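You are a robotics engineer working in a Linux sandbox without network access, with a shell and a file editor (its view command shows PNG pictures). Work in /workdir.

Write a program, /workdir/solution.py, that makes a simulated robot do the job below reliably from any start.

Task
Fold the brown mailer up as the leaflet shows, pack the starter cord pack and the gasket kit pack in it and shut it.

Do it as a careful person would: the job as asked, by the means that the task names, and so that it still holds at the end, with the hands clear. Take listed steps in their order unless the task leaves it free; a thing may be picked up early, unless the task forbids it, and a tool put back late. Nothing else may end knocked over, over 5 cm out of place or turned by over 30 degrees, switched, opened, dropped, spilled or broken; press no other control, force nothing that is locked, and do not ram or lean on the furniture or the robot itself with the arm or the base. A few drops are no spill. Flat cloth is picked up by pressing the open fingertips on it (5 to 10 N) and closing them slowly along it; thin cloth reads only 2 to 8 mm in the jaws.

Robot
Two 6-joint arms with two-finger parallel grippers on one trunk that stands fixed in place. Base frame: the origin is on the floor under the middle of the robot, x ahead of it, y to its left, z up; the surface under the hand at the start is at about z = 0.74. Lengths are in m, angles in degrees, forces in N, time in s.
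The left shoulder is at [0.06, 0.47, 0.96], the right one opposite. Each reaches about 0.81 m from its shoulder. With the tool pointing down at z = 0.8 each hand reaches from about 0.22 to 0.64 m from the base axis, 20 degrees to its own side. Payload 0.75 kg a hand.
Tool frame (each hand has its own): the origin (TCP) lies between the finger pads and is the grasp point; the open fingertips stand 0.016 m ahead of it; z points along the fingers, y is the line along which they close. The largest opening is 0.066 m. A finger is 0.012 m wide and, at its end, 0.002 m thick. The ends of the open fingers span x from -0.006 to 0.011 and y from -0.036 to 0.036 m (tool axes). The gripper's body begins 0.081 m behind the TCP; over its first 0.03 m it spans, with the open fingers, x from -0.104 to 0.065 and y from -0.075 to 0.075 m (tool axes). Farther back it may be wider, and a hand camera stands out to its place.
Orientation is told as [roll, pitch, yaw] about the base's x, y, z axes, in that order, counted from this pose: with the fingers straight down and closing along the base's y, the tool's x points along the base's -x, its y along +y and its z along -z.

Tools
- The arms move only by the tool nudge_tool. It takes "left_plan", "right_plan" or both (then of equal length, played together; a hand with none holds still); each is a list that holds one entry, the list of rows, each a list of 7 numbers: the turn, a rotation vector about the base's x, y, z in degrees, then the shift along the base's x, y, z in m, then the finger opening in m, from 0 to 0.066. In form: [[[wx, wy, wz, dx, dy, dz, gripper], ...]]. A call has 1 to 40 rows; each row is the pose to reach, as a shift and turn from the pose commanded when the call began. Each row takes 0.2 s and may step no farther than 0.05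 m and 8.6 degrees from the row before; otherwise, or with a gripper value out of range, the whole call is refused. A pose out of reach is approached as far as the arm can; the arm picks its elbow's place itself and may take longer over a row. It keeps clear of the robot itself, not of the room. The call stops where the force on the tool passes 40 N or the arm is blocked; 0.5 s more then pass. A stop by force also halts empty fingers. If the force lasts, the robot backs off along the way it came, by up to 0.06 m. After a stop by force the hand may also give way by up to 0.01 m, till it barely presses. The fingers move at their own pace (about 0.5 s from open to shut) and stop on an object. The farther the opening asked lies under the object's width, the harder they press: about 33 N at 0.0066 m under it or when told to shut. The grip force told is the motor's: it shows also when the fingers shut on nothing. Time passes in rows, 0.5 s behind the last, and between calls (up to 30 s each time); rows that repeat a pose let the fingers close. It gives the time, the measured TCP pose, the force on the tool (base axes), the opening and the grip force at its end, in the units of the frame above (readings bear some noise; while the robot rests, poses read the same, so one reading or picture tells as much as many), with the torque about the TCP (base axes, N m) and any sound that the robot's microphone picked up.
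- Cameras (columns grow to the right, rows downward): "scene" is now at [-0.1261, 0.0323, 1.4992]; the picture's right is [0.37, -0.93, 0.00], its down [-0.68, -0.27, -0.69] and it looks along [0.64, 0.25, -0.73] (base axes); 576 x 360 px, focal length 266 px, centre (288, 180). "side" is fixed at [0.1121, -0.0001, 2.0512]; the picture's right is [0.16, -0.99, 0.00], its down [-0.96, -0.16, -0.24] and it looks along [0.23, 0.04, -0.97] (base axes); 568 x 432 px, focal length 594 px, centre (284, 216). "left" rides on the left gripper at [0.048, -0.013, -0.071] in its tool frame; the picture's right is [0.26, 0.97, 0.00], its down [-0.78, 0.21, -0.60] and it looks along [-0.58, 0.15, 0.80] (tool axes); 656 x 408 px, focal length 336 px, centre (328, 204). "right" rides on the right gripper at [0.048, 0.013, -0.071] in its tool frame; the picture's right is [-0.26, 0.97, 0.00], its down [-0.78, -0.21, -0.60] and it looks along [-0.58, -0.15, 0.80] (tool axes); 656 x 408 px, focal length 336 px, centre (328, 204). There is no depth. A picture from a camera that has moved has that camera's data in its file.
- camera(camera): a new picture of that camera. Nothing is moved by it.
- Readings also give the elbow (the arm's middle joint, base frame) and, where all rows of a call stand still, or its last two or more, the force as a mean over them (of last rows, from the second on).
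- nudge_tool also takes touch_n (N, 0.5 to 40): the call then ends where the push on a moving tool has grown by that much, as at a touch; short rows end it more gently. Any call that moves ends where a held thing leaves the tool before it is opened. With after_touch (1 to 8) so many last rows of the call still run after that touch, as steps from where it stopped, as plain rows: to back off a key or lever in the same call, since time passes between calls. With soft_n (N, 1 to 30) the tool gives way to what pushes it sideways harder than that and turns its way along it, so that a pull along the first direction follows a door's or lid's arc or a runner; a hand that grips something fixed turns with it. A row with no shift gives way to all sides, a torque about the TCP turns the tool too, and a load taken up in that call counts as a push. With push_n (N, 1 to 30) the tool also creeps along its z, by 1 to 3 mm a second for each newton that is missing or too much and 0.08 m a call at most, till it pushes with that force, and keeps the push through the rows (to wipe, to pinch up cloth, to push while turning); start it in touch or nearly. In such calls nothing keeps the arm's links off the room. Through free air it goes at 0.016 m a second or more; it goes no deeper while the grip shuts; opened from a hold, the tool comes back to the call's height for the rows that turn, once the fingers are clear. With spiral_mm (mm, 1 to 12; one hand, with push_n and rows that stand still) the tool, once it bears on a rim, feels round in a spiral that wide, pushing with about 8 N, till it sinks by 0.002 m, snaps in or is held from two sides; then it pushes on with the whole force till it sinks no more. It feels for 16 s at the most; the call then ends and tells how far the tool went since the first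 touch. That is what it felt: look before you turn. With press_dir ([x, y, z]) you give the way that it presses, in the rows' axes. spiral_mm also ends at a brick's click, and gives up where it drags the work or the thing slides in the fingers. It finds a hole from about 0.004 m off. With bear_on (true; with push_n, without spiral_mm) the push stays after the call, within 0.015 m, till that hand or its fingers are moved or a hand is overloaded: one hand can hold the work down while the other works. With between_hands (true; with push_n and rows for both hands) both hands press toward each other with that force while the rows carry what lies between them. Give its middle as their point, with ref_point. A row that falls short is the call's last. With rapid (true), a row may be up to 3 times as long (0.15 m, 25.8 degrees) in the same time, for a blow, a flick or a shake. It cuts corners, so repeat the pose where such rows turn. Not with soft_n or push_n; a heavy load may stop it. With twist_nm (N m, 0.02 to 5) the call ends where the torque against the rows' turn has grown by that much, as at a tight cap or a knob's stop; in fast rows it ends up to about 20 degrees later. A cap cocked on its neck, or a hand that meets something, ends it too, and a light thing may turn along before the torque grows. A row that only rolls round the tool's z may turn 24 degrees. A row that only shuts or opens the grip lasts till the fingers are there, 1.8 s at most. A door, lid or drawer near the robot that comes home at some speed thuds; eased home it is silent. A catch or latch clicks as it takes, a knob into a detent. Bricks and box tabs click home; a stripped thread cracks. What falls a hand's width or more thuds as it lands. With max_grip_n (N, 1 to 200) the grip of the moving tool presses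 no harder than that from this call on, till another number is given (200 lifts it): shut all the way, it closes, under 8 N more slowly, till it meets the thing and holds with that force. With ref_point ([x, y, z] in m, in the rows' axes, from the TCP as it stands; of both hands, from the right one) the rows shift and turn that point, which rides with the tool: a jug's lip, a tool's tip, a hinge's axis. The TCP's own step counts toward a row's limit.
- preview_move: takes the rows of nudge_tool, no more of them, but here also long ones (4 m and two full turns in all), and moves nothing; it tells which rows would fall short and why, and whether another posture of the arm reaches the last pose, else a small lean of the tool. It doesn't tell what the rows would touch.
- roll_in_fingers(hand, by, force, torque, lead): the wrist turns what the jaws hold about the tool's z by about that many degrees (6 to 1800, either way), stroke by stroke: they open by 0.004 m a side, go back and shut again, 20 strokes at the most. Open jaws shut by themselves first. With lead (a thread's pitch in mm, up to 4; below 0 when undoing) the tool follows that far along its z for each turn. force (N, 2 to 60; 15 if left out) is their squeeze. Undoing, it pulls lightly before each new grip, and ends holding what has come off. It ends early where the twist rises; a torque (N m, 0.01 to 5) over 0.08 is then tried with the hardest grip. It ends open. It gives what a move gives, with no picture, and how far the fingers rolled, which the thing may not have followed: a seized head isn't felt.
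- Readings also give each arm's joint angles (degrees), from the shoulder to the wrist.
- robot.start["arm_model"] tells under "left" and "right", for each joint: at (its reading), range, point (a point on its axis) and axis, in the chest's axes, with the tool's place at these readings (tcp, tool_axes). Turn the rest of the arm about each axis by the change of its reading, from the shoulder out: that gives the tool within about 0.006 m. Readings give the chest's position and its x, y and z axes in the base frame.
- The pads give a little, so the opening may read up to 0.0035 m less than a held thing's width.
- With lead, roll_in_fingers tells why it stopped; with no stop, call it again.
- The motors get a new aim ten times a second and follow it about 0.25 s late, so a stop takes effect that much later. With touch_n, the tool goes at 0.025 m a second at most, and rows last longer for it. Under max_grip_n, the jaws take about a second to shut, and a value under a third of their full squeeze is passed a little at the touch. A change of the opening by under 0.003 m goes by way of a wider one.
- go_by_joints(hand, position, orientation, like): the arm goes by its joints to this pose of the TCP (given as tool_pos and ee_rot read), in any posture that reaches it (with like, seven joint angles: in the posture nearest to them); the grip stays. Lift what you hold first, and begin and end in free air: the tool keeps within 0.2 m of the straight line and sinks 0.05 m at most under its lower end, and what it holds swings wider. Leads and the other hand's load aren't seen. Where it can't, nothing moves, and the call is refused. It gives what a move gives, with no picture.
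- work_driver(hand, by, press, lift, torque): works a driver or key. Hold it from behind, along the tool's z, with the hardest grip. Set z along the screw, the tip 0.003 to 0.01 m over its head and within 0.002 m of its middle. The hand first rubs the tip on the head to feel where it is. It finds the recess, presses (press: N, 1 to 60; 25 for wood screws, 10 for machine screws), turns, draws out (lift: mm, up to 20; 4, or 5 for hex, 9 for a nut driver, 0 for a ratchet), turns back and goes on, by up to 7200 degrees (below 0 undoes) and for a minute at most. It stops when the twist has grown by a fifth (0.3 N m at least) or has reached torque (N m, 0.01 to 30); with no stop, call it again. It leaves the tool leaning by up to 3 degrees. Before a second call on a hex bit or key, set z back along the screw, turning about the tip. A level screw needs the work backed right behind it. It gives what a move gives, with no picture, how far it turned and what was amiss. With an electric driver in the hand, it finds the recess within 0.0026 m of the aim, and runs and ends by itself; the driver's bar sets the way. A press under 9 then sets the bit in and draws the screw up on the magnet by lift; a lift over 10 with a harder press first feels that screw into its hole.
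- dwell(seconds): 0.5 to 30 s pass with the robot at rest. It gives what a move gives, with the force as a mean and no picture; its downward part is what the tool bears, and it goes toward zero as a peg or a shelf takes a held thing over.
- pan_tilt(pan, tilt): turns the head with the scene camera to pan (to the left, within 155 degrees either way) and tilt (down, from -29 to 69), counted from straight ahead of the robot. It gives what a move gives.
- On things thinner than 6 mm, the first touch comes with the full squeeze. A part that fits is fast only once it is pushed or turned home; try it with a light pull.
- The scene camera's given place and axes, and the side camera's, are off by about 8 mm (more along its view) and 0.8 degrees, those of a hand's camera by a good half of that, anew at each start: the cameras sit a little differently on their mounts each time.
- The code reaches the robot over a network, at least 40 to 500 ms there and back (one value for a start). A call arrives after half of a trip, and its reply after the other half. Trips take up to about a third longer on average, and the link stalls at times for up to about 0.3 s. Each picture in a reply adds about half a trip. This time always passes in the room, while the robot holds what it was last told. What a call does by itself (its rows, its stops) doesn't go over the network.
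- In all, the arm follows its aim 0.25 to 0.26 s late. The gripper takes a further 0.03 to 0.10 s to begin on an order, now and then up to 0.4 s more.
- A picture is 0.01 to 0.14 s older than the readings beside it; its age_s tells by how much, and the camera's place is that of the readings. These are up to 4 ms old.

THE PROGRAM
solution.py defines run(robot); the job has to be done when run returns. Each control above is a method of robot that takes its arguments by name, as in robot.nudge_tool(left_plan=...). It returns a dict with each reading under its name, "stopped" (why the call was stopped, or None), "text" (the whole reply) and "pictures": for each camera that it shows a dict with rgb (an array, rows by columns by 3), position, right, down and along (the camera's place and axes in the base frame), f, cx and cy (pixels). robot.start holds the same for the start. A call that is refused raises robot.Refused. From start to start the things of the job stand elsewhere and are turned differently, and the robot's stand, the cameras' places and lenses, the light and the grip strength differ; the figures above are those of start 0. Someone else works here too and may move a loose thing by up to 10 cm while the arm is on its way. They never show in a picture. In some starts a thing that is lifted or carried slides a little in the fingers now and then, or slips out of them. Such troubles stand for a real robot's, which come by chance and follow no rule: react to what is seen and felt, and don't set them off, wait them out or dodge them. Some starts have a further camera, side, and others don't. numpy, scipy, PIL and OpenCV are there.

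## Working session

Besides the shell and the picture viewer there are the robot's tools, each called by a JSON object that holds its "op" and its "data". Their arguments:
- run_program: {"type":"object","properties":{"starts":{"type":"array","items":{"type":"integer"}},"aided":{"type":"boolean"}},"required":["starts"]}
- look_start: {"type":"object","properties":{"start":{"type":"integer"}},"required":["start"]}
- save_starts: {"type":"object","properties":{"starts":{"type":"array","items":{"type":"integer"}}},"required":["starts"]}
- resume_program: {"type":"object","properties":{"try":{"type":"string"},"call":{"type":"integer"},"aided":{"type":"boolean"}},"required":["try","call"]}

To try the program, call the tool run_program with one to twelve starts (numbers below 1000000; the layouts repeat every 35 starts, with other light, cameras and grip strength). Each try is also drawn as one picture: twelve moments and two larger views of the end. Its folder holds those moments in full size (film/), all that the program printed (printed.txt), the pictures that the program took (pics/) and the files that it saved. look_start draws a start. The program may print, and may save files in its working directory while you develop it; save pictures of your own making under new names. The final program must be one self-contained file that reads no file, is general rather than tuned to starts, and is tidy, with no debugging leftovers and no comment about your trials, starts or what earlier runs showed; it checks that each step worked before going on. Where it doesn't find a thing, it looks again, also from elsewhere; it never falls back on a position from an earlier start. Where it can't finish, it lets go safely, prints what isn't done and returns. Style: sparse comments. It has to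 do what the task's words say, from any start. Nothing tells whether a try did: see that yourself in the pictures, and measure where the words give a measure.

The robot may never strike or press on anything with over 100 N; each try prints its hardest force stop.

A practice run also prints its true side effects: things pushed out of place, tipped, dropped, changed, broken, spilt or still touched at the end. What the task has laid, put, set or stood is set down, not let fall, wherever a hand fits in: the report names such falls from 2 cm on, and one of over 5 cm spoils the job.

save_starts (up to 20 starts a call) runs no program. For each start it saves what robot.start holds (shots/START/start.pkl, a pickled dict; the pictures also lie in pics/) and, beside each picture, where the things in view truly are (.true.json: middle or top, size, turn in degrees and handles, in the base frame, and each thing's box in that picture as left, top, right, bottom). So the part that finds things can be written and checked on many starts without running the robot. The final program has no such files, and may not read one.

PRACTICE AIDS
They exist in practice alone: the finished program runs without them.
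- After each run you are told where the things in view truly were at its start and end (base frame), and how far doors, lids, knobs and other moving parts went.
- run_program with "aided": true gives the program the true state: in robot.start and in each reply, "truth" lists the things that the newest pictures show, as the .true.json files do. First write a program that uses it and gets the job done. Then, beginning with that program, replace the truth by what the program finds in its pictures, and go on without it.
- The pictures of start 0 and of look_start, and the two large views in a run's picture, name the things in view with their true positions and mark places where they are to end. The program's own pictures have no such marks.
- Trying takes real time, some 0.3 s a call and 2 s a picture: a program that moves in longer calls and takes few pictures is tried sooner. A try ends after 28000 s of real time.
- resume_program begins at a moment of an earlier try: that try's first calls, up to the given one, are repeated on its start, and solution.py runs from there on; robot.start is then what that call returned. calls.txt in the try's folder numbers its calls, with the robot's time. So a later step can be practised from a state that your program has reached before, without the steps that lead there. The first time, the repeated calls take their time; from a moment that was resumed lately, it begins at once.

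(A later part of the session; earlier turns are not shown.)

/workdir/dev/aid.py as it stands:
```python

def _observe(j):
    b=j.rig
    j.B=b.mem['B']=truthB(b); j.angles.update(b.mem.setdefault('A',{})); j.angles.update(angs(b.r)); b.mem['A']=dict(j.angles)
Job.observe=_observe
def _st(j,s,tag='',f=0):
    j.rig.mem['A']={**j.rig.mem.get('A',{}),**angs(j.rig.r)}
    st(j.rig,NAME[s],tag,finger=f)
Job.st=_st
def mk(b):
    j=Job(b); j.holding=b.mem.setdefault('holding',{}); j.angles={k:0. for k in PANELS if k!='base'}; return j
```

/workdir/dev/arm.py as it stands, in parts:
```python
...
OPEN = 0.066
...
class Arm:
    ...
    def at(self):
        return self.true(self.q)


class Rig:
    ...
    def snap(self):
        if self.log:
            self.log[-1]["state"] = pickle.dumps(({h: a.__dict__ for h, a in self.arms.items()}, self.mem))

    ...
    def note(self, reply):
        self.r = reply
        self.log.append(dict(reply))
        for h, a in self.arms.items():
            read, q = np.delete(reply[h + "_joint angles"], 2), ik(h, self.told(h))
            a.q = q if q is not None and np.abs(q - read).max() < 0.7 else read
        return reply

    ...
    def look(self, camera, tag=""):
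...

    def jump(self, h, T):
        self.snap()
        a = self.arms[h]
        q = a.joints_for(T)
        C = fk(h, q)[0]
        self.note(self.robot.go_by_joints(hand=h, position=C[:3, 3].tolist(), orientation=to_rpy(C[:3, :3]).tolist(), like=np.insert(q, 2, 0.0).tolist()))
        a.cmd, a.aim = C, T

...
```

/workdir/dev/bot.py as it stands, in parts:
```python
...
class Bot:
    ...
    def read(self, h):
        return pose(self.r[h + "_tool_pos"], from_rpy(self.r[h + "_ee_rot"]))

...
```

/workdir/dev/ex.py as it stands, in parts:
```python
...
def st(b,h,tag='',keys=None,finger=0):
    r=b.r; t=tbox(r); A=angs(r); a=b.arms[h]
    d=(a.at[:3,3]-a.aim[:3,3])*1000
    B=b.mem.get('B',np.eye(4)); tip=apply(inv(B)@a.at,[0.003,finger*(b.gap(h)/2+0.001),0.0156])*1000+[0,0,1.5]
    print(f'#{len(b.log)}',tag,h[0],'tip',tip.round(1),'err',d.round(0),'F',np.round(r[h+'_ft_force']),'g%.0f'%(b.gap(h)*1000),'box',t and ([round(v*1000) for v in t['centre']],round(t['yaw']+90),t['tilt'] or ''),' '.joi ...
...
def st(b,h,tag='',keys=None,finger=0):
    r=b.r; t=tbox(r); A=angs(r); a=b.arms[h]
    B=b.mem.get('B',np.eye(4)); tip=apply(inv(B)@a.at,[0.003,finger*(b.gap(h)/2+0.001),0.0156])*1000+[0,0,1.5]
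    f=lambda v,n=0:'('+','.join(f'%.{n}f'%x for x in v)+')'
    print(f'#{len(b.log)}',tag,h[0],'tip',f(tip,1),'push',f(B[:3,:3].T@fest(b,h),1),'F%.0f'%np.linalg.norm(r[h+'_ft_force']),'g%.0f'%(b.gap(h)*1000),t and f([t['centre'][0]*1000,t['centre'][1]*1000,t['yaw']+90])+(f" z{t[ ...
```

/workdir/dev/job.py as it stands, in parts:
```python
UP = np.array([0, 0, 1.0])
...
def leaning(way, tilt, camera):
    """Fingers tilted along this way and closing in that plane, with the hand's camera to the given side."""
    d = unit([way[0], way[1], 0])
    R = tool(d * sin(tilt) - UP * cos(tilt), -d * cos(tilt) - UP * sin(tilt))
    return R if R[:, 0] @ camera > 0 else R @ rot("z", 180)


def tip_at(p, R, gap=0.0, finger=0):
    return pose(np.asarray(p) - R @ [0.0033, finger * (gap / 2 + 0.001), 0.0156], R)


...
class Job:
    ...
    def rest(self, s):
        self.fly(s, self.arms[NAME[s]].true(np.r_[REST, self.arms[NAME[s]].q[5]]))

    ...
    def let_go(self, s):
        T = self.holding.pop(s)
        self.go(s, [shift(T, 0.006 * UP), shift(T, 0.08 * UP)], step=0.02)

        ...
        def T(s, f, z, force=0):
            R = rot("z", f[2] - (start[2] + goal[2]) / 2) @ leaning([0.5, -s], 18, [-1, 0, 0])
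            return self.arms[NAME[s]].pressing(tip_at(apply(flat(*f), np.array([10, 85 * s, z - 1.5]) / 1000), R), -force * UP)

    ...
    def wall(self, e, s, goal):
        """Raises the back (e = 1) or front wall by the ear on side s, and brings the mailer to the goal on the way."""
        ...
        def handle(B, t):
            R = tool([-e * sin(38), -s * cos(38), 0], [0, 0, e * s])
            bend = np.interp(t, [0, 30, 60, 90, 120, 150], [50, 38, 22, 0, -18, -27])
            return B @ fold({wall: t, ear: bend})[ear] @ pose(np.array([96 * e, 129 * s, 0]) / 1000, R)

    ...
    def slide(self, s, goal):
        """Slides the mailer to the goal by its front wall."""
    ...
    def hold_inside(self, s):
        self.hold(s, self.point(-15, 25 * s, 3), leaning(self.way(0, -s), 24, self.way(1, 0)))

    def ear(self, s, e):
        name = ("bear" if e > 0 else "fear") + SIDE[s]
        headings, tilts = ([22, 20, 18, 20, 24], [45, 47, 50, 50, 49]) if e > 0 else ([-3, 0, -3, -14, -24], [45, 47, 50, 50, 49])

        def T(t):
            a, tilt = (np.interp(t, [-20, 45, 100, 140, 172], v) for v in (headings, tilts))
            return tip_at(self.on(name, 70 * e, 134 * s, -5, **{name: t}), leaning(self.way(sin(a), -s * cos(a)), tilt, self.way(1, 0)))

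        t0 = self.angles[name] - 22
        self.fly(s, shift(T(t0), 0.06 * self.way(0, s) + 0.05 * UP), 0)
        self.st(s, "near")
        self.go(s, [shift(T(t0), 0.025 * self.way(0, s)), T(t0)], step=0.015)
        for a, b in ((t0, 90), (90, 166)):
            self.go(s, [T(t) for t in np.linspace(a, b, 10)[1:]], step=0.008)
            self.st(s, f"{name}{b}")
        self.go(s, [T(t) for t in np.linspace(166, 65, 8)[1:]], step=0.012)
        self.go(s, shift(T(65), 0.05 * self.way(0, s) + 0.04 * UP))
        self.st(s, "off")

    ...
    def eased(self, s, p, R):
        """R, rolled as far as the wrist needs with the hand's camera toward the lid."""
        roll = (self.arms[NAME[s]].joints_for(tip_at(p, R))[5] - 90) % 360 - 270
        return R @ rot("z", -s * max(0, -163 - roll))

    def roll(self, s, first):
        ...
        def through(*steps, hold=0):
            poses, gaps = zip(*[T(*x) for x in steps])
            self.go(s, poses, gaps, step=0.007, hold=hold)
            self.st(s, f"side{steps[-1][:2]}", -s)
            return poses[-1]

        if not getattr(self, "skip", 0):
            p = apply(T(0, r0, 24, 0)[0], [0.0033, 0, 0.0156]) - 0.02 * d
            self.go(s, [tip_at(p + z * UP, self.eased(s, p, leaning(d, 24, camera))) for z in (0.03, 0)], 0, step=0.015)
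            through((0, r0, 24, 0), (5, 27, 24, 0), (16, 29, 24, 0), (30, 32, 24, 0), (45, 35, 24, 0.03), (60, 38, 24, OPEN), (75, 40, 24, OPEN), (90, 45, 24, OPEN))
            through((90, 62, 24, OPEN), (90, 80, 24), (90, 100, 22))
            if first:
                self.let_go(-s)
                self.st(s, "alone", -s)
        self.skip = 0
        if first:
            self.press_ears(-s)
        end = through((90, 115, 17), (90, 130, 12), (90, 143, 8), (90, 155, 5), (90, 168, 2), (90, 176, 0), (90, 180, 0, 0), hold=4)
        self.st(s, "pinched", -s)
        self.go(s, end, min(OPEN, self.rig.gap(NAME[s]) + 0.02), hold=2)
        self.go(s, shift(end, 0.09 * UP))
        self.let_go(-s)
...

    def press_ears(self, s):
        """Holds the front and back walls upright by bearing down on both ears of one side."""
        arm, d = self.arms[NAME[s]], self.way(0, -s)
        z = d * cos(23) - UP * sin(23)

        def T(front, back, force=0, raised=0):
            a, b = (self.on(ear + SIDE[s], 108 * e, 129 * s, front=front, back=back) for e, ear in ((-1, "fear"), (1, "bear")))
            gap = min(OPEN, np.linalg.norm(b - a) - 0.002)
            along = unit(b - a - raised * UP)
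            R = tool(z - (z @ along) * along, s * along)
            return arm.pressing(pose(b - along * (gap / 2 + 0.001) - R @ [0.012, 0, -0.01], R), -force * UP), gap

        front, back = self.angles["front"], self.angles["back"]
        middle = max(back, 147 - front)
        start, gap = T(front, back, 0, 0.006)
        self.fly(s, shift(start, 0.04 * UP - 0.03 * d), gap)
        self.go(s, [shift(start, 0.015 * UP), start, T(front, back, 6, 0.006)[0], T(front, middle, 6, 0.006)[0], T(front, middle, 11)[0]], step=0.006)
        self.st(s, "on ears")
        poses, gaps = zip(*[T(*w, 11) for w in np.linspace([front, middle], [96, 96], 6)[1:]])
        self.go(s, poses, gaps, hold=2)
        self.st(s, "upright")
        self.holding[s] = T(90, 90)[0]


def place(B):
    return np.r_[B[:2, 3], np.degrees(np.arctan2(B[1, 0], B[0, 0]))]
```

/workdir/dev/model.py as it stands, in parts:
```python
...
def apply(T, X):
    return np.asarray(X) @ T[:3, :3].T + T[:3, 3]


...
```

```bash
cd /workdir/dev; cat job_v1.py | sed -n '/def wall/,/def slide/p'; cat fake.py geo.py lib.py t28.py t25.py t29.py; ls /workdir/runs/045_start4 /workdir/runs/045_start4/film; cat /workdir/runs/045_start4/out.txt
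```

```text
    def wall(self, e, s, goal):
        """Raises the back (e = 1) or front wall by the ear on side s, and brings the mailer to the goal on the way."""
        wall = "back" if e > 0 else "front"
        ear = wall[0] + "ear" + SIDE[s]

        def handle(B, t):
            R = tool([-e * sin(38), -s * cos(38), 0], [0, 0, e * s])
            bend = np.interp(t, [0, 30, 60, 90, 120, 150], [50, 38, 22, 0, -18, -27])
            return B @ fold({wall: t, ear: bend})[ear] @ pose(np.array([96 * e, 129 * s, 0]) / 1000, R)

        self.hold(-s, self.point(35 * e, -35 * s, 3), leaning(self.way(0.3, s), 25, self.way(-1, 0)))
        self.observe()
        self.lift(s, self.point(82 * e, 141.5 * s, 0), self.way(0, -s), 0.0515, self.way(-1, 0))
        self.leave(s, self.way(0, -s))
        self.observe()
        H = handle(self.B, 0)
        under = lambda y, z: tip_at(self.point(88 * e, y * s, z), H[:3, :3], OPEN, -e * s)
        self.fly(s, under(170, 50))
        self.go(s, [under(155, 7), under(132, 6), shift(H, e * s * H[:3, 1] * 0.031)], step=0.01)
        self.go(s, [H], [0], step=0.006, hold=3)
        self.st(s, "gripped")
        if self.rig.gap(NAME[s]) < 0.001:
            raise Failed("no ear")
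        self.let_go(-s)
        self.rest(-s)
        start = place(self.B)
        at = lambda t: flat(*(start + (goal - start) * np.clip((t - 20) / 120, 0, 1)))
        for a, b in ((0, 90), (90, 135), (135, 152)):
            self.go(s, [handle(at(t), t) for t in np.linspace(a, b, 10)[1:]], step=0.01, turn=6)
            self.st(s, f"{wall}{b}")
        self.go(s, [handle(at(180), t) for t in np.linspace(152, 108, 6)[1:]], step=0.01, turn=6)
        self.st(s, "return")
        H = handle(at(180), 108)
        self.go(s, H, 0.04, hold=2)
        self.go(s, back_off(H, 0.06))
        self.st(s, "off")
        self.B, self.angles[wall], self.ceiling = at(180), 75, 0.11
        self.rest(s)

    def slide(self, s, goal):
from lib import *
exec(open('job.py').read())
from scipy.spatial import cKDTree
class Fake:
    def __init__(s):
        s.arms={h:Arm(h) for h in HANDS}; s.mem={}; s.r={}; s.job=None; s.box=False; s.skip=()
        for h in HANDS: s.jump(h,park(h))
        s.reset()
    def reset(s): s.w={}; s.lo={}; s.hi={}; s.bad=0
    def jump(s,h,T): a=s.arms[h]; a.aim=a.cmd=T; a.q=a.joints_for(T)
    def gap(s,h): return max(s.arms[h].grip,0.002)
    def look(s,*a): pass
    def move(s,step=0.03,turn=7,hold=0,grip=None,by_joints=False,**o):
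        ways={h:o[h] for h in HANDS if h in o}; ways={h:[w] if isinstance(w,np.ndarray) else list(w) for h,w in ways.items()}
        for k in range(len(next(iter(ways.values())))):
            A={h:s.arms[h].aim for h in ways}
            n=max(1,int(max(max(apart(A[h],w[k])[0]/0.03,apart(A[h],w[k])[1]/20) for h,w in ways.items())))
            if by_joints: n=max(n,*(int(np.abs(s.arms[h].joints_for(A[h])-s.arms[h].joints_for(w[k])).max()/20) for h,w in ways.items()))
            for t in (np.arange(n)+1)/n:
                for h,w in ways.items():
                    a=s.arms[h]; qa,qb=a.joints_for(A[h]),a.joints_for(w[k])
                    T=a.true(qa+(qb-qa)*t) if by_joints and qa is not None and qb is not None else between(A[h],w[k],t)
                    g=(grip or {}).get(h,a.grip); a.grip=g if np.isscalar(g) else g[k]
                    a.aim=T; q=a.joints_for(T)
                    if q is None: s.bad+=1; continue
                    a.q=q; s.lo[h]=np.minimum(s.lo.get(h,q),q); s.hi[h]=np.maximum(s.hi.get(h,q),q)
                for h in ways:
                    a=s.arms[h]; o2=s.arms['left' if h=='right' else 'right']
                    c=clear(a.aim,a.grip,s.job.B if s.box else None,s.job.angles,other=(o2.aim,o2.grip),skip=s.skip)
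                    for (g,kk),v in c.items():
                        if kk!='table' or g[0]!='f': s.w[h[0]+':'+g,kk]=min(v,s.w.get((h[0]+':'+g,kk),1))
    def report(s,tag):
        print(tag,'UNREACH'*bool(s.bad),' '.join(f"{h[0]}:q3>{s.lo[h][2]:.0f} q4 {s.lo[h][3]:.0f}..{s.hi[h][3]:.0f} q5 {s.lo[h][4]:.0f}..{s.hi[h][4]:.0f} q6 {s.lo[h][5]:.0f}..{s.hi[h][5]:.0f}" for h in s.lo),'|',worst(s.w,0.025,5)); s.reset()
Job.observe=lambda j:None
Job.st=lambda j,s,tag='',f=0:j.rig.report(tag)
def fk_job(x,y,yaw,**A):
    b=Fake(); j=Job(b); b.job=j; j.B=flat(x,y,yaw); j.angles={k:0. for k in PANELS if k!='base'}; j.angles.update(A); return j
# dev only: clearance of gripper against the box
from scipy.spatial import ConvexHull
def surf(V,d=0.003):
    V=np.array(V,float); out=[]
    for t in ConvexHull(V).simplices:
        a,b,c=V[t]; n=int(max(np.linalg.norm(b-a),np.linalg.norm(c-a),np.linalg.norm(c-b))/d)+1
        i,j=np.meshgrid(np.arange(n+1),np.arange(n+1)); k=i+j<=n
        out.append(a+np.outer(i[k]/n,b-a)+np.outer(j[k]/n,c-a))
    P=np.vstack(out); _,u=np.unique(np.round(P/d*1.2),axis=0,return_index=True)
    return np.vstack([P[u],V])
def cub(x,y,z): return [(a/1000,b/1000,c/1000) for a in x for b in y for c in z]
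_F=np.array([(8.2,0,15.6),(8.2,2.4,15.6),(-1.5,0,15.6),(-1.5,2.4,15.6),(26,4,-40),(16.5,19.6,-25),(22,24,-40),(-21.5,4,-40),(-12,19.6,-25),(-16,24,-40),(31,6,-62),(31,25,-62),(-26,6,-62),(-26,25,-62)])/1000
FPTS=surf(_F,0.002)
PARTS={'body':surf(cub((-28,28),(-78,78),(-109,-71)),.005),'d405':surf(cub((-106,-56),(-22,22),(-128,-82))+cub((-30,-25),(-22,22),(-135,-105)),.005),
       'cam':surf(cub((28,65),(-25,25),(-100,-65)),.005),'wrist':surf([(0.034*np.cos(a),0.034*np.sin(a),z) for a in np.arange(8)*np.pi/4 for z in (-.109,-.23)],.008)}
def gripper(gap):
    return dict(PARTS,**{'f+':FPTS+[0,gap/2,0],'f-':(FPTS+[0,gap/2,0])*[1,-1,1]})
_H={k:ConvexHull(p[3][:,:2]).equations for k,p in PANELS.items()}
def panel_dist(k,Y):
    s=(Y[:,:2]@_H[k][:,:2].T+_H[k][:,2]).max(1); z=np.abs(Y[:,2])-0.0015
    return np.where((s<0)&(z<0),np.maximum(s,z),np.hypot(np.maximum(s,0),np.maximum(z,0)))
def clear(T,gap,B=None,ang=None,other=None,skip=()):
    out={}; G={k:apply(T,v) for k,v in gripper(gap).items()}
    for g,X in G.items():
        out[g,'table']=X[:,2].min()-TABLE
        out[g,'plate']=np.hypot(np.maximum(X[:,0]-0.17,0),np.maximum(abs(X[:,2]-0.823)-0.012,0)).min()
        if B is not None:
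            for k,F in fold(ang).items():
                if k not in skip: out[g,k]=panel_dist(k,apply(inv(B@F),X)).min()
    if other is not None:
        from scipy.spatial import cKDTree
        O=cKDTree(apply(other[0],np.vstack(list(gripper(other[1]).values()))))
        for g,X in G.items(): out[g,'other']=O.query(X[::3])[0].min()
    return out
def worst(c,lim=0.008,n=6):
    return ' '.join(f'{g}/{k}:{v*1000:.0f}' for (g,k),v in sorted(c.items(),key=lambda e:e[1])[:n] if v<lim)
def qs(h,T):
    q=ik(h,T); return 'UNREACH' if q is None else str(q.round(0).astype(int).tolist())
import sys,os
os.chdir('/workdir/dev')
for _f in ('kin.py','model.py','see.py','arm.py','geo.py'): exec(open(_f).read())
exec(open('ex.py').read().replace("open('out.txt', 'w')","sys.stdout"))
from fake import *
for yaw in (-5,5):
    print('yaw',yaw)
    j=fk_job(.375,0.0,yaw,front=75,back=72); j.rig.box=True; j.rig.skip=('base','innerL','topL','outerL','fearL','fearR','bearL','bearR')
    j.ceiling=.11
    j.hold_inside(1); j.ear(-1,1); j.ear(-1,-1); j.let_go(1); j.rest(1); j.hold_inside(-1); j.ear(1,1); j.ear(1,-1)
    j.angles.update(fearL=88,fearR=88,bearL=88,bearR=88,innerL=5,topL=7,back=68,front=70)
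    j.side(1,True)
from fake import *
def obs(j):
    pass
j=fk_job(.33,.02,35); 
_f=Job.flatten
def fl(j,e,s):
    j.B=flat(*j.goal); w='back' if e>0 else 'front'; j.angles[w]=138; j.angles[w[0]+'ear'+SIDE[-s]]=-20; sk=j.rig.skip; j.rig.box=True; j.rig.skip=(w,w[0]+'ear'+SIDE[-s]); _f(j,e,s); j.rig.box=False; j.rig.skip=sk
Job.flatten=fl
j.goal=np.array([.37,0,0]); j.wall(1,1,j.goal); j.rig.box=True; j.rig.skip=('base','front','fearL','fearR')
j.angles['bearL']=0; j.goal=np.array([.38,0,0.]); j.wall(-1,1,j.goal)
from lib import *
import itertools
def solid(k):
    P=PANELS[k][3]; return surf(np.vstack([P+[0,0,.0015],P-[0,0,.0015]]),0.0007)
S={k:solid(k) for k in ('fearL','bearL','topL','innerL')}
def chk(A):
    F=fold(A); out=[]
    for a in ('fearL','bearL'):
        X=apply(F[a],S[a])
        for b in ('outerL','topL','innerL'):
            d=panel_dist(b,apply(inv(F[b]),X)); i=d.argmin(); out.append(f'{a}/{b} {d[i]*1000:.1f} at {(X[i]*1000).round(0)}')
    print(A,'\n  ','; '.join(out))
chk(dict(front=69.4,back=66.7,fearL=89.3,bearL=89.3,outerL=89.4,topL=25.3,innerL=111.1))
chk(dict(front=69,back=67,fearL=96,bearL=96,outerL=92,topL=21,innerL=75))
for w in (68,75,80,85,90):
    F=fold(dict(back=w,bearL=90)); X=apply(F['bearL'],S['bearL']); m=abs(X[:,0])<.0534; i=X[m,2].argmax(); print(w,(X[m][i]*1000).round(1))
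/workdir/runs/045_start4:
calls.txt
film
film.png
lite.pkl
log.pkl
out.txt
printed.txt
solution.py

/workdir/runs/045_start4/film:
00_14s.png
01_21s.png
02_27s.png
03_33s.png
04_38s.png
05_43s.png
06_43s.png
07_56s.png
08_91s.png
09_96s.png
10_127s.png
11_127s.png
resumed 44 24 58.5 59.2
#24 start l tip (38.6,112.0,31.4) push (4.4,-4.1,-4.7) F6 g2 (363,4,-1) back=138 bearL=-22 
#25 152 l tip (37.4,110.7,31.1) push (2.0,-2.4,-4.2) F9 g3 (362,3,-2) z742 t1 back=142 bearL=-22 front=1 
#26 dwelt l tip (35.5,111.5,28.3) push (2.8,-2.6,-3.2) F7 g2 (360,4,-3) z745 t2 back=146 bearL=-25 fearL=2 front=1 outerL=2 
#27 108 l tip (53.1,115.1,33.1) push (0.4,-0.6,-0.1) F12 g2 (345,18,-14) z746 t2 back=108 bearL=2 bearR=-11 fearL=1 front=1 outerL=1 topL=1 
#29 off l tip (48.0,158.7,71.2) push (-0.8,2.5,1.4) F13 g40 (344,19,-14) back=86 bearL=3 bearR=-11 fearL=1 front=1 topL=1 
#30 dwelt l tip (46.1,160.6,74.4) push (4.3,-4.1,-4.7) F5 g40 (344,19,-14) back=86 bearL=3 bearR=-11 fearL=1 front=1 topL=1 
```

View /workdir/start0/pics/000_scene.png

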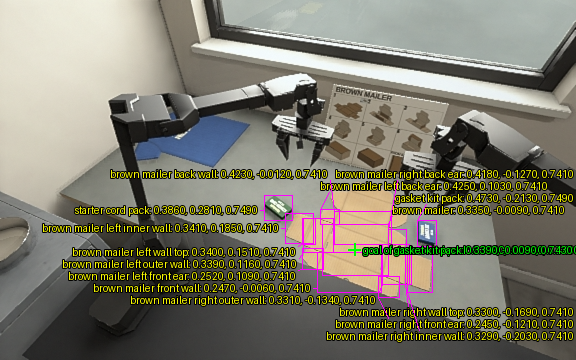

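View /workdir/start0/pics/000_side.png

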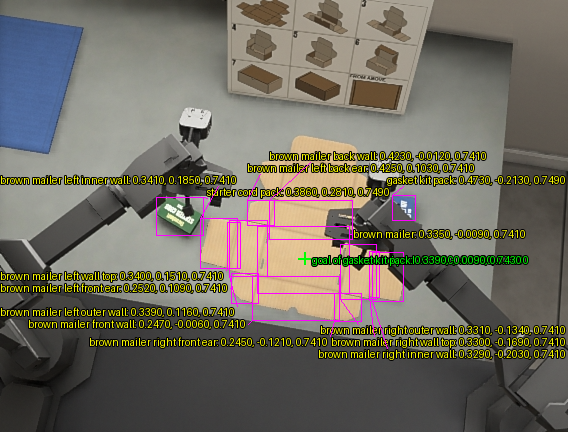

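```bash
cd /workdir/dev; cp job.py job_v2.py; python3 - <<'E'
import re
s=open('job_v1.py').read()
s=s.replace('''        self.go(s, [handle(at(180), t) for t in np.linspace(152, 108, 6)[1:]], step=0.01, turn=6)
''','''        for _ in range(2):
            self.rig.wait(30)
            self.st(s, "dwelt")
        self.go(s, [handle(at(180), t) for t in np.linspace(152, 108, 6)[1:]], step=0.01, turn=6)
''')
s=s.replace("at(180), 75, 0.11","at(180), 88, 0.11")
s=s[:s.index("    def press_ears")]+"\n"+s[s.index("def place(B)"):]
s=s.replace('''        if first:
            self.press_ears(-s)
''','')
open('job.py','w').write(s)
a=open('arm.py').read()
a=a.replace('''    def jump(self, h, T):''','''    def wait(self, seconds):
        self.snap()
        self.note(self.robot.dwell(seconds=seconds))

    def jump(self, h, T):''')
open('arm.py','w').write(a)
f=open('fake.py').read()
f=f.replace("    def look(s,*a): pass\n","    def look(s,*a): pass\n    def wait(s,*a): pass\n")
open('fake.py','w').write(f)
E
sed -n '/def roll/,$p' job.py
cat > e20.py <<'E'
def go(b,robot):
    j=mk(b); j.observe()
    j.wall(-1,-1,np.array([.33,.02,35])); j.observe()
    j.wall(1,1,np.array([.40,-.01,9])); b.look('side'); j.observe(); j.st(1,'both')
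E
echo "29 9" > resume.txt; ./build.sh kin.py model.py see.py arm.py ex.py job.py aid.py e20.py
```

```text
    def roll(self, s, first):
        S, d, camera = SIDE[s], self.way(0, -s), self.way(1, 0)

        def T(outer, roll, tilt, gap=None):
            edge = self.on("inner" + S, -12, 223.4 * s, -3.5, **{"outer" + S: outer, "top" + S: roll / 2, "inner" + S: roll / 2})
            lean = max(outer + roll, 89)
            p = edge + 0.012 * (cos(lean) * d - sin(lean) * UP)
            R = self.eased(s, p, leaning(d, tilt, camera))
            if gap is None:
                gap = min(OPEN, ((p - self.point(0, 94.7 * s, 0)) @ d - 0.001) / cos(tilt))
            return tip_at(p, R, gap, np.sign(R[:, 1] @ d)), gap

        r0 = self.angles["top" + S] + self.angles["inner" + S] + self.angles["outer" + S]
        def through(*steps, hold=0):
            poses, gaps = zip(*[T(*x) for x in steps])
            self.go(s, poses, gaps, step=0.007, hold=hold)
            self.st(s, f"side{steps[-1][:2]}", -s)
            return poses[-1]

        if not getattr(self, "skip", 0):
            p = apply(T(0, r0, 24, 0)[0], [0.0033, 0, 0.0156]) - 0.02 * d
            self.go(s, [tip_at(p + z * UP, self.eased(s, p, leaning(d, 24, camera))) for z in (0.03, 0)], 0, step=0.015)
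            through((0, r0, 24, 0), (5, 27, 24, 0), (16, 29, 24, 0), (30, 32, 24, 0), (45, 35, 24, 0.03), (60, 38, 24, OPEN), (75, 40, 24, OPEN), (90, 45, 24, OPEN))
            through((90, 62, 24, OPEN), (90, 80, 24), (90, 100, 22))
            if first:
                self.let_go(-s)
                self.st(s, "alone", -s)
        self.skip = 0
        end = through((90, 115, 17), (90, 130, 12), (90, 143, 8), (90, 155, 5), (90, 168, 2), (90, 176, 0), (90, 180, 0, 0), hold=4)
        self.st(s, "pinched", -s)
        self.go(s, end, min(OPEN, self.rig.gap(NAME[s]) + 0.02), hold=2)
        self.go(s, shift(end, 0.09 * UP))
        self.let_go(-s)
        self.st(s, "off", -s)


def place(B):
    return np.r_[B[:2, 3], np.degrees(np.arctan2(B[1, 0], B[0, 0]))]
```

{"op": "resume_program", "data": {"try": "029_start4", "call": 9, "aided": true}}

```text
start 4: the program ran to its end; ended at 246 s after 45 calls; force stops 0; side effects: none; picture: runs/046_start4/film.png
truly, at the start (base frame, m): brown mailer middle [0.304, -0.021, 0.741], turned -88.0 degrees; starter cord pack middle [0.364, 0.355, 0.749], turned -8.0 degrees; brown mailer inside top [0.308, -0.021, 0.743], turned -88.0 degrees; gasket kit pack middle [0.498, -0.245, 0.749], turned 27.0 degrees; brown mailer left back ear middle [0.386, 0.097, 0.741], turned to 0.0 degrees (shut 90.0, open 0.0); brown mailer left inner wall middle [0.296, 0.173, 0.741], turned to 0.0 degrees (shut 90.0, open 0.0); brown mailer left wall top middle [0.297, 0.139, 0.741], turned to 0.0 degrees (shut 90.0, open 0.0); brown mailer left outer wall middle [0.299, 0.104, 0.741], turned to -0.0 degrees (shut 90.0, open 0.0); brown mailer left lid wing middle [0.474, 0.091, 0.741], turned to 0.0 degrees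 (shut 90.0, open 0.0); brown mailer right outer wall middle [0.309, -0.146, 0.741], turned to -0.0 degrees (shut 90.0, open 0.0); brown mailer right front ear middle [0.222, -0.14, 0.741], turned to -0.0 degrees (shut 90.0, open 0.0); brown mailer left front ear middle [0.213, 0.09, 0.741], turned to -0.0 degrees (shut 90.0, open 0.0); brown mailer front wall middle [0.217, -0.025, 0.741], turned to 0.0 degrees (shut 90.0, open 0.0); brown mailer back wall middle [0.392, -0.017, 0.741], turned to -0.0 degrees (shut 90.0, open 0.0); brown mailer right wall top middle [0.311, -0.181, 0.741], turned to 0.0 degrees (shut 90.0, open 0.0); brown mailer right back ear middle [0.396, -0.132, 0.741], turned to 0.0 degrees (shut 90.0, open 0.0)
truly, at the end (base frame, m): brown mailer middle [0.362, 0.011, 0.741], turned -99.0 degrees; starter cord pack middle [0.364, 0.355, 0.749], turned -8.0 degrees; brown mailer inside top [0.366, 0.01, 0.743], turned -99.0 degrees; gasket kit pack middle [0.498, -0.245, 0.749], turned 27.0 degrees; brown mailer right lid wing middle [0.411, -0.103, 0.859], turned to 1.2 degrees (shut 90.0, open 0.0); brown mailer left lid wing middle [0.443, 0.105, 0.859], turned to 1.2 degrees (shut 90.0, open 0.0); brown mailer left front ear middle [0.318, 0.133, 0.771], turned to -9.1 degrees (shut 90.0, open 0.0); brown mailer left inner wall middle [0.392, 0.202, 0.743], turned to 1.0 degrees (shut 90.0, open 0.0); brown mailer left wall top middle [0.387, 0.169, 0.742], turned to 0.9 degrees (shut 90.0, open 0.0); brown mailer right inner wall middle [0.333, -0.181, 0.742], turned to -0.2 degrees (shut 90.0, open 0.0); brown mailer left back ear middle [0.437, 0.115, 0.772], turned to 3.8 degrees (shut 90.0, open 0.0); brown mailer right back ear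 middle [0.407, -0.112, 0.771], turned to -7.7 degrees (shut 90.0, open 0.0); brown mailer tuck flap middle [0.434, 0.0, 0.942], turned to 0.0 degrees (shut 90.0, open 0.0); brown mailer right wall top middle [0.338, -0.148, 0.742], turned to -0.2 degrees (shut 90.0, open 0.0); brown mailer left outer wall middle [0.381, 0.134, 0.742], turned to 0.4 degrees (shut 90.0, open 0.0); brown mailer right front ear middle [0.286, -0.094, 0.771], turned to -2.2 degrees (shut 90.0, open 0.0)
truly, parts that move: brown mailer left back ear turns from 90 (shut) to 0 (open) degrees: 0 at the start, -22.4 to 51.1 on the way, 3.8 at the end; brown mailer left inner wall turns from 90 (shut) to 0 (open) degrees: 0 at the start, 0 to 2.2 on the way, 1 at the end; brown mailer left wall top turns from 90 (shut) to 0 (open) degrees: 0 at the start, 0 to 5.5 on the way, 0.9 at the end; brown mailer left outer wall turns from 90 (shut) to 0 (open) degrees: -0 at the start, -0.1 to 3.7 on the way, 0.4 at the end; brown mailer left lid wing turns from 90 (shut) to 0 (open) degrees: 0 at the start, 0 to 1.2 on the way, 1.2 at the end; brown mailer right outer wall turns from 90 (shut) to 0 (open) degrees: -0 at the start, -0 to 2.5 on the way, 0.2 at the end; brown mailer right front ear turns from 90 (shut) to 0 (open) degrees: -0 at the start, -24.1 to 49.3 on the way, -2.2 at the end; brown mailer left front ear turns from 90 (shut) to 0 (open) degrees: -0 at the start, -21 to -0 on the way, -9.1 at the end
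```

```bash
cat $(ls -d /workdir/runs/* | tail -1)/out.txt
```

```text
resumed 29 9 15.5 15.7
#15 pushed r tip (-84.9,-140.1,-0.3) push (1.4,5.6,-4.7) F20 g66 (327,21,34)  
#16 lifted r tip (-89.4,-114.4,36.9) push (0.3,0.0,0.3) F7 g66 (326,21,34) fearR=8 
#20 gripped r tip (-89.9,-104.5,22.4) push (4.5,1.3,-4.5) F11 g2 (326,22,34) fearR=49 front=2 
#23 front90 r tip (-52.4,-115.7,35.7) push (0.1,0.2,-1.4) F11 g2 (335,24,32) fearL=-1 fearR=3 front=87 
#24 front135 r tip (-34.0,-113.9,34.0) push (0.1,0.4,-2.0) F15 g2 (335,26,32) z742 t1 back=1 fearL=-1 fearR=-20 front=132 
#25 front152 r tip (-25.3,-113.2,32.9) push (-0.7,0.8,-3.6) F20 g3 (336,28,33) z743 t2 back=2 fearL=-12 fearR=-23 front=144 
#26 dwelt r tip (-25.5,-111.7,30.5) push (-1.1,-0.3,-1.9) F6 g2 (337,29,32) z742 t1 fearL=-21 fearR=-24 front=145 
#27 dwelt r tip (-25.8,-111.2,29.7) push (-1.1,-0.7,-1.3) F4 g2 (337,30,31) fearL=-21 fearR=-24 front=146 
#28 return r tip (-45.3,-115.7,32.6) push (-0.3,-0.4,0.8) F15 g2 (346,27,25) z747 t3 bearR=2 fearL=-9 fearR=-2 front=107 outerR=2 wingR=1 
#30 off r tip (-42.8,-162.7,70.9) push (1.2,0.4,-0.2) F6 g40 (346,27,25) bearR=1 fearR=-2 front=87 wingR=1 
#37 pushed l tip (82.8,139.7,0.5) push (-0.5,-5.0,-3.4) F13 g66 (346,24,25) bearR=1 fearR=-2 front=87 
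#38 lifted l tip (83.6,120.4,41.0) push (-0.4,-3.9,-3.8) F17 g66 (347,24,25) bearL=51 bearR=1 fearR=-2 front=87 
#42 gripped l tip (89.4,104.2,21.6) push (-0.2,1.3,-0.1) F7 g2 (347,23,25) back=1 bearL=49 bearR=1 fearR=-2 front=87 
#45 back90 l tip (94.4,75.8,35.7) push (0.5,-3.5,-3.2) F11 g2 (368,10,11) back=87 bearL=6 fearL=-9 fearR=-2 front=86 wingR=1 
#46 back135 l tip (99.7,52.3,32.0) push (2.2,-6.4,-4.8) F4 g2 (382,-2,3) back=132 bearL=-17 fearL=-9 front=86 wingR=1 
#47 back152 l tip (97.8,47.9,31.0) push (0.4,-2.7,-3.8) F10 g2 (384,-6,2) z743 t1 back=143 bearL=-21 fearL=-9 front=86 wingR=1 
#48 dwelt l tip (95.5,50.3,27.4) push (1.8,-4.8,-3.7) F5 g2 (373,-4,-1) z747 t4 back=144 bearL=-22 fearL=-9 front=86 outerL=4 wingL=1 wingR=1 
#49 dwelt l tip (95.3,50.3,27.3) push (1.9,-4.8,-3.7) F5 g2 (373,-4,-2) z747 t3 back=144 bearL=-22 fearL=-9 front=86 outerL=4 wingL=1 wingR=1 
#50 return l tip (114.4,46.7,35.9) push (0.2,-2.4,-2.5) F10 g2 (367,5,-10) z763 t8 back=109 bearL=4 fearL=-9 front=86 innerL=2 topL=6 wingL=1 wingR=1 
#52 off l tip (121.6,92.4,68.0) push (-0.5,3.6,4.0) F11 g40 (362,11,-9) back=85 bearL=4 fearL=-9 front=86 innerL=1 topL=1 wingL=1 wingR=1 
#54 both l tip (-36.1,216.1,213.9) push (-0.3,-0.1,1.0) F8 g40 (362,11,-9) bearL=4 bearR=-8 fearR=-2 innerL=1 topL=1 wingL=1 wingR=1 
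```

```bash
cd /workdir/dev; python3 - <<'E'
s=open('job.py').read()
s=s.replace("def ear(self, s, e):","def ear(self, s, e, to=155, wait=10):")
s=s.replace("for a, b in ((t0, 90), (90, 166)):","for a, b in ((t0, 90), (90, to)):")
s=s.replace("""        self.go(s, [T(t) for t in np.linspace(166, 65, 8)[1:]], step=0.012)
""","""        self.rig.wait(wait)
        self.st(s, "dwelt")
        self.go(s, [T(t) for t in np.linspace(to, 65, 8)[1:]], step=0.012)
""")
s=s.replace('''        if not getattr(self, "skip", 0):
            p = apply(T(0, r0, 24, 0)[0], [0.0033, 0, 0.0156]) - 0.02 * d
            self.go(s, [tip_at(p + z * UP, self.eased(s, p, leaning(d, 24, camera))) for z in (0.03, 0)], 0, step=0.015)
            through((0, r0, 24, 0), (5, 27, 24, 0), (16, 29, 24, 0), (30, 32, 24, 0), (45, 35, 24, 0.03), (60, 38, 24, OPEN), (75, 40, 24, OPEN), (90, 45, 24, OPEN))
            through((90, 62, 24, OPEN), (90, 80, 24), (90, 100, 22))
            if first:
                self.let_go(-s)
                self.st(s, "alone", -s)
        self.skip = 0
''','''        p = apply(T(0, r0, 24, 0)[0], [0.0033, 0, 0.0156]) - 0.02 * d
        self.go(s, [tip_at(p + z * UP, self.eased(s, p, leaning(d, 24, camera))) for z in (0.03, 0)], 0, step=0.015)
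        through((0, r0, 24, 0), (5, 27, 24, 0), (16, 29, 24, 0), (30, 32, 24, 0), (45, 35, 24, 0.03), (60, 38, 24, OPEN), (75, 40, 24, OPEN), (90, 45, 24, OPEN))
        through((90, 62, 24, OPEN), (90, 80, 24), (90, 100, 22))
''')
open('job.py','w').write(s)
E
cat > e21.py <<'E'
def go(b,robot):
    j=mk(b); j.observe(); j.ceiling=.11; j.angles.update(front=86,back=85)
    j.slide(-1,[.39,0,0]); j.rest(-1); j.observe()
    j.hold_inside(1); j.observe()
    j.ear(-1,1,155,5); j.observe(); j.ear(-1,-1,155,10); j.observe(); j.let_go(1); j.rest(1)
    j.hold_inside(-1); j.observe()
    j.ear(1,1,155,20); j.observe(); j.ear(1,-1,155,30); b.look('side'); j.observe(); j.st(1,'ears')
E
cat e16.py e17.py | head -40
echo "46 54" > resume.txt; ./build.sh kin.py model.py see.py arm.py ex.py job.py aid.py e21.py
```

```text
def go(b,robot):
    j=mk(b); j.observe()
    j.wall(-1,-1,np.array([0.33,0.02,35.])); j.observe()
    if j.angles['front']<60: return
    j.wall(1,1,np.array([0.38,0,0.])); b.look('side'); j.observe(); j.st(1,'walls')
    j.hold_inside(-1); j.observe()
    j.ear(1,1); j.observe(); j.ear(1,-1); j.observe()
    j.side(1)
def lift3(j,s,edge,d,length,camera,push,ft,tilt=8,counter=0.6):
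    arm, R = j.arms[NAME[s]], leaning(d, tilt, camera); oa=j.arms[NAME[-s]]; H=j.holding[-s]
    f = -np.sign(R[:, 1] @ d)
    T = lambda p, push=0, down=0: arm.pressing(tip_at(p, R, OPEN, f), push * d - down * UP)
    O = lambda c,dn=14: oa.pressing(H,-c*d-dn*UP)
    edge = np.r_[edge[:2], TABLE + 0.0003]
    out = edge - 0.008 * d
    j.fly(s, T(out + 0.05 * UP), OPEN)
    j.go(s, T(out + 0.008 * UP), step=0.015)
    j.go(s, [T(out), T(out, 0, 3), T(edge, 3, 3), T(edge, 5, 3)], step=0.004); j.st(s,'p',f)
    p = j.tip(s, f)
    def A(t,k=1): return T(p + length * ((1 - cos(t)) * d + sin(t) * UP), push * cos(t)+k*ft*sin(t), push * sin(t) - k*ft*cos(t))
    j.rig.move(**{NAME[s]:[T(p,push,2),A(0,0)],NAME[-s]:[O(push*counter*0.7),O(push*counter)]},step=0.004); j.st(s,'load',f); j.st(-s,'  hold')
    for ts in ([0,3,6],[9,12,15],[19,23,27],[31,35,39],[43,47,51,55]):
        if j.rig.move(**{NAME[s]:[A(t) for t in ts],NAME[-s]:[O(push*counter) for t in ts]},step=0.004): raise Failed('stop')
        j.st(s,f'a{ts[-1]}',f)
        if ts[-1]>10 and angs(j.rig.r)['front']<5: break
    p = j.tip(s, f)
    j.rig.move(**{NAME[s]:[T(p + 0.02 * UP - 0.005 * d), T(p + 0.04 * UP - 0.01 * d)],NAME[-s]:[O(0),O(0)]}, step=0.015); j.st(s,'off',f)
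def go(b,robot):
    j=mk(b); j.observe(); s=1
    d, camera = j.way(1, 0), j.way(0, s)
    j.hold(s, j.point(5, -5 * s, 3), leaning(j.way(-0.8, -s), 32, -d)); j.observe()
    for push,ft in ((9,6),(12,6)):
        lift3(j,-s, j.point(-119.5, -40 * s, 0), d, 0.063, camera,push,ft); j.observe()
        if j.angles['front']>6: break
```

{"op": "resume_program", "data": {"try": "046_start4", "call": 54, "aided": true}}

```text
start 4: the program ran to its end; ended at 435 s after 47 calls; force stops 0; side effects: mailer is still touched; picture: runs/047_start4/film.png
truly, at the start (base frame, m): brown mailer middle [0.304, -0.021, 0.741], turned -88.0 degrees; starter cord pack middle [0.364, 0.355, 0.749], turned -8.0 degrees; brown mailer inside top [0.308, -0.021, 0.743], turned -88.0 degrees; gasket kit pack middle [0.498, -0.245, 0.749], turned 27.0 degrees; brown mailer left back ear middle [0.386, 0.097, 0.741], turned to 0.0 degrees (shut 90.0, open 0.0); brown mailer left inner wall middle [0.296, 0.173, 0.741], turned to 0.0 degrees (shut 90.0, open 0.0); brown mailer left wall top middle [0.297, 0.139, 0.741], turned to 0.0 degrees (shut 90.0, open 0.0); brown mailer left outer wall middle [0.299, 0.104, 0.741], turned to -0.0 degrees (shut 90.0, open 0.0); brown mailer left lid wing middle [0.474, 0.091, 0.741], turned to 0.0 degrees (shut 90.0, open 0.0); brown mailer right outer wall middle [0.309, -0.146, 0.741], turned to -0.0 degrees (shut 90.0, open 0.0); brown mailer right front ear middle [0.222, -0.14, 0.741], turned to -0.0 degrees (shut 90.0, open 0.0); brown mailer left front ear middle [0.213, 0.09, 0.741], turned to -0.0 degrees (shut 90.0, open 0.0); brown mailer front wall middle [0.217, -0.025, 0.741], turned to 0.0 degrees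 (shut 90.0, open 0.0); brown mailer back wall middle [0.392, -0.017, 0.741], turned to -0.0 degrees (shut 90.0, open 0.0); brown mailer right wall top middle [0.311, -0.181, 0.741], turned to 0.0 degrees (shut 90.0, open 0.0); brown mailer right back ear middle [0.396, -0.132, 0.741], turned to 0.0 degrees (shut 90.0, open 0.0)
truly, at the end (base frame, m): brown mailer middle [0.383, 0.003, 0.741], turned -90.0 degrees; starter cord pack middle [0.364, 0.355, 0.749], turned -8.0 degrees; brown mailer inside top [0.387, 0.003, 0.743], turned -90.0 degrees; gasket kit pack middle [0.498, -0.245, 0.749], turned 27.0 degrees; brown mailer front wall middle [0.319, 0.003, 0.772], turned to 77.2 degrees (shut 90.0, open 0.0); brown mailer right front ear middle [0.345, -0.087, 0.776], turned to 88.9 degrees (shut 90.0, open 0.0); brown mailer left inner wall middle [0.382, 0.197, 0.743], turned to 0.9 degrees (shut 90.0, open 0.0); brown mailer left wall top middle [0.382, 0.163, 0.742], turned to 0.9 degrees (shut 90.0, open 0.0); brown mailer right back ear middle [0.423, -0.086, 0.777], turned to 89.6 degrees (shut 90.0, open 0.0); brown mailer back wall middle [0.447, 0.004, 0.772], turned to 75.3 degrees (shut 90.0, open 0.0); brown mailer left outer wall middle [0.382, 0.128, 0.742], turned to 0.1 degrees (shut 90.0, open 0.0); brown mailer right outer wall middle [0.384, -0.122, 0.742], turned to 0.1 degrees (shut 90.0, open 0.0); brown mailer left front ear middle [0.343, 0.093, 0.776], turned to 90.8 degrees (shut 90.0, open 0.0); brown mailer left back ear middle [0.422, 0.092, 0.777], turned to 92.6 degrees (shut 90.0, open 0.0); brown mailer right wall top middle [0.384, -0.157, 0.742], turned to 0.4 degrees (shut 90.0, open 0.0); brown mailer left lid wing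 middle [0.468, 0.109, 0.856], turned to 0.1 degrees (shut 90.0, open 0.0)
truly, parts that move: brown mailer left back ear turns from 90 (shut) to 0 (open) degrees: 0 at the start, -22.4 to 154.6 on the way, 92.6 at the end; brown mailer left inner wall turns from 90 (shut) to 0 (open) degrees: 0 at the start, -0.1 to 1.2 on the way, 0.9 at the end; brown mailer left wall top turns from 90 (shut) to 0 (open) degrees: 0 at the start, -0.1 to 1.8 on the way, 0.9 at the end; brown mailer left outer wall turns from 90 (shut) to 0 (open) degrees: -0 at the start, -0.1 to 0.8 on the way, 0.1 at the end; brown mailer left lid wing turns from 90 (shut) to 0 (open) degrees: 0 at the start, 0 to 0.2 on the way, 0.1 at the end; brown mailer right outer wall turns from 90 (shut) to 0 (open) degrees: -0 at the start, -0 to 2.2 on the way, 0.1 at the end; brown mailer right front ear turns from 90 (shut) to 0 (open) degrees: -0 at the start, -23.6 to 149.4 on the way, 88.9 at the end; brown mailer left front ear turns from 90 (shut) to 0 (open) degrees: -0 at the start, -21.1 to 90.8 on the way, 90.8 at the end
```

```bash
cat $(ls -d /workdir/runs/* | tail -1)/out.txt
```

```text
resumed 46 54 242.3 244.901
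#57 gripped r tip (-60.3,-40.0,37.8) push (0.8,1.8,-1.5) F9 g2 (361,9,-9) z742 t1 back=85 bearL=4 bearR=-9 fearR=-1 front=86 wingR=1 
#60 slid r tip (-29.1,-51.8,85.5) push (0.3,0.3,1.0) F7 g30 (386,4,0) back=84 bearR=-9 fearR=-1 front=86 wingR=1 
#66 near r tip (81.4,-185.6,60.2) push (2.7,1.8,-0.5) F5 g0 (385,5,0) back=84 bearL=4 bearR=-9 front=86 topL=1 wingR=1 
#68 bearR90 r tip (14.4,-97.6,17.8) push (0.7,2.2,-0.5) F10 g0 (385,6,0) back=85 bearL=4 bearR=82 fearR=-1 front=86 topL=1 wingR=1 
#69 bearR155 r tip (33.2,-54.2,15.9) push (4.0,5.0,-3.1) F13 g0 (385,6,0) back=78 bearL=4 bearR=152 fearR=-1 front=86 topL=1 wingR=1 
#70 dwelt r tip (34.2,-52.8,16.3) push (0.4,0.5,0.1) F8 g0 (385,6,0) back=78 bearL=4 bearR=154 fearR=-1 front=86 topL=1 wingR=1 
#72 off r tip (22.2,-162.4,58.8) push (-4.0,-3.9,3.5) F11 g0 (385,6,0) back=78 bearL=4 bearR=90 fearR=-1 front=86 topL=1 wingR=1 
#73 near r tip (-78.6,-188.6,62.3) push (-1.4,-2.2,2.7) F5 g0 (385,6,0) back=78 bearL=4 bearR=90 fearR=-1 front=86 topL=1 
#75 fearR90 r tip (-13.9,-96.6,16.6) push (0.4,1.4,0.0) F12 g0 (385,6,0) back=78 bearL=4 bearR=90 fearR=83 front=86 topL=1 wingR=1 
#76 fearR155 r tip (-32.0,-53.4,16.9) push (-0.7,0.8,-0.4) F12 g0 (385,6,0) back=78 bearL=4 bearR=90 fearR=149 front=81 topL=1 wingR=1 
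#77 dwelt r tip (-31.5,-51.6,17.3) push (-1.6,-1.8,0.7) F5 g0 (384,7,0) back=78 bearL=4 bearR=90 fearR=149 front=81 topL=1 wingR=1 
#79 off r tip (-21.3,-163.3,56.8) push (0.7,0.4,0.2) F12 g0 (384,7,0) back=78 bearL=4 bearR=90 fearR=89 front=81 topL=1 wingR=1 
#87 near l tip (75.9,192.3,60.8) push (4.3,-4.5,-3.5) F4 g0 (383,5,0) back=78 bearL=4 bearR=90 fearR=89 front=81 innerL=1 topL=1 
#89 bearL90 l tip (15.4,96.4,23.2) push (2.1,-2.6,-1.6) F11 g0 (383,5,0) back=78 bearL=83 bearR=90 fearR=89 front=81 innerL=1 topL=1 
#90 bearL155 l tip (34.6,53.9,19.8) push (6.6,-7.6,-5.9) F11 g0 (383,5,0) back=76 bearL=152 bearR=90 fearR=89 front=81 innerL=1 topL=1 
#91 dwelt l tip (36.0,52.3,19.0) push (0.6,-0.5,-0.1) F5 g0 (383,4,0) back=76 bearL=155 bearR=90 fearR=89 front=81 innerL=1 topL=1 
#93 off l tip (21.2,163.9,61.2) push (0.9,-0.8,0.3) F12 g0 (383,4,0) back=75 bearL=93 bearR=90 fearR=89 front=81 innerL=1 topL=1 
#94 near l tip (-87.0,186.3,60.7) push (1.8,-3.8,-3.0) F6 g0 (383,4,0) back=75 bearL=93 bearR=90 fearR=89 front=81 innerL=1 topL=1 wingR=1 
#96 fearL90 l tip (-16.3,96.1,21.1) push (1.0,-1.7,-0.7) F11 g0 (383,4,0) back=75 bearL=93 bearR=90 fearR=89 front=82 innerL=1 topL=1 
#97 fearL155 l tip (-34.5,54.2,19.6) push (0.3,-2.8,-2.0) F11 g0 (383,4,0) back=75 bearL=93 bearR=90 fearR=89 front=77 innerL=1 topL=1 
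#98 dwelt l tip (-35.6,52.3,18.9) push (-0.2,-0.0,-0.2) F2 g0 (383,3,0) back=75 bearL=93 bearR=90 fearR=89 front=77 innerL=1 topL=1 
#100 off l tip (-21.7,163.1,61.1) push (0.2,-0.3,-0.4) F12 g0 (383,3,0) back=75 bearL=93 bearR=90 fearR=89 front=77 innerL=1 topL=1 
#101 ears l tip (-21.7,164.1,61.1) push (0.2,-0.3,-0.4) F12 g0 (383,3,0) back=75 bearL=93 bearR=90 fearL=91 fearR=89 front=77 innerL=1 topL=1 
```

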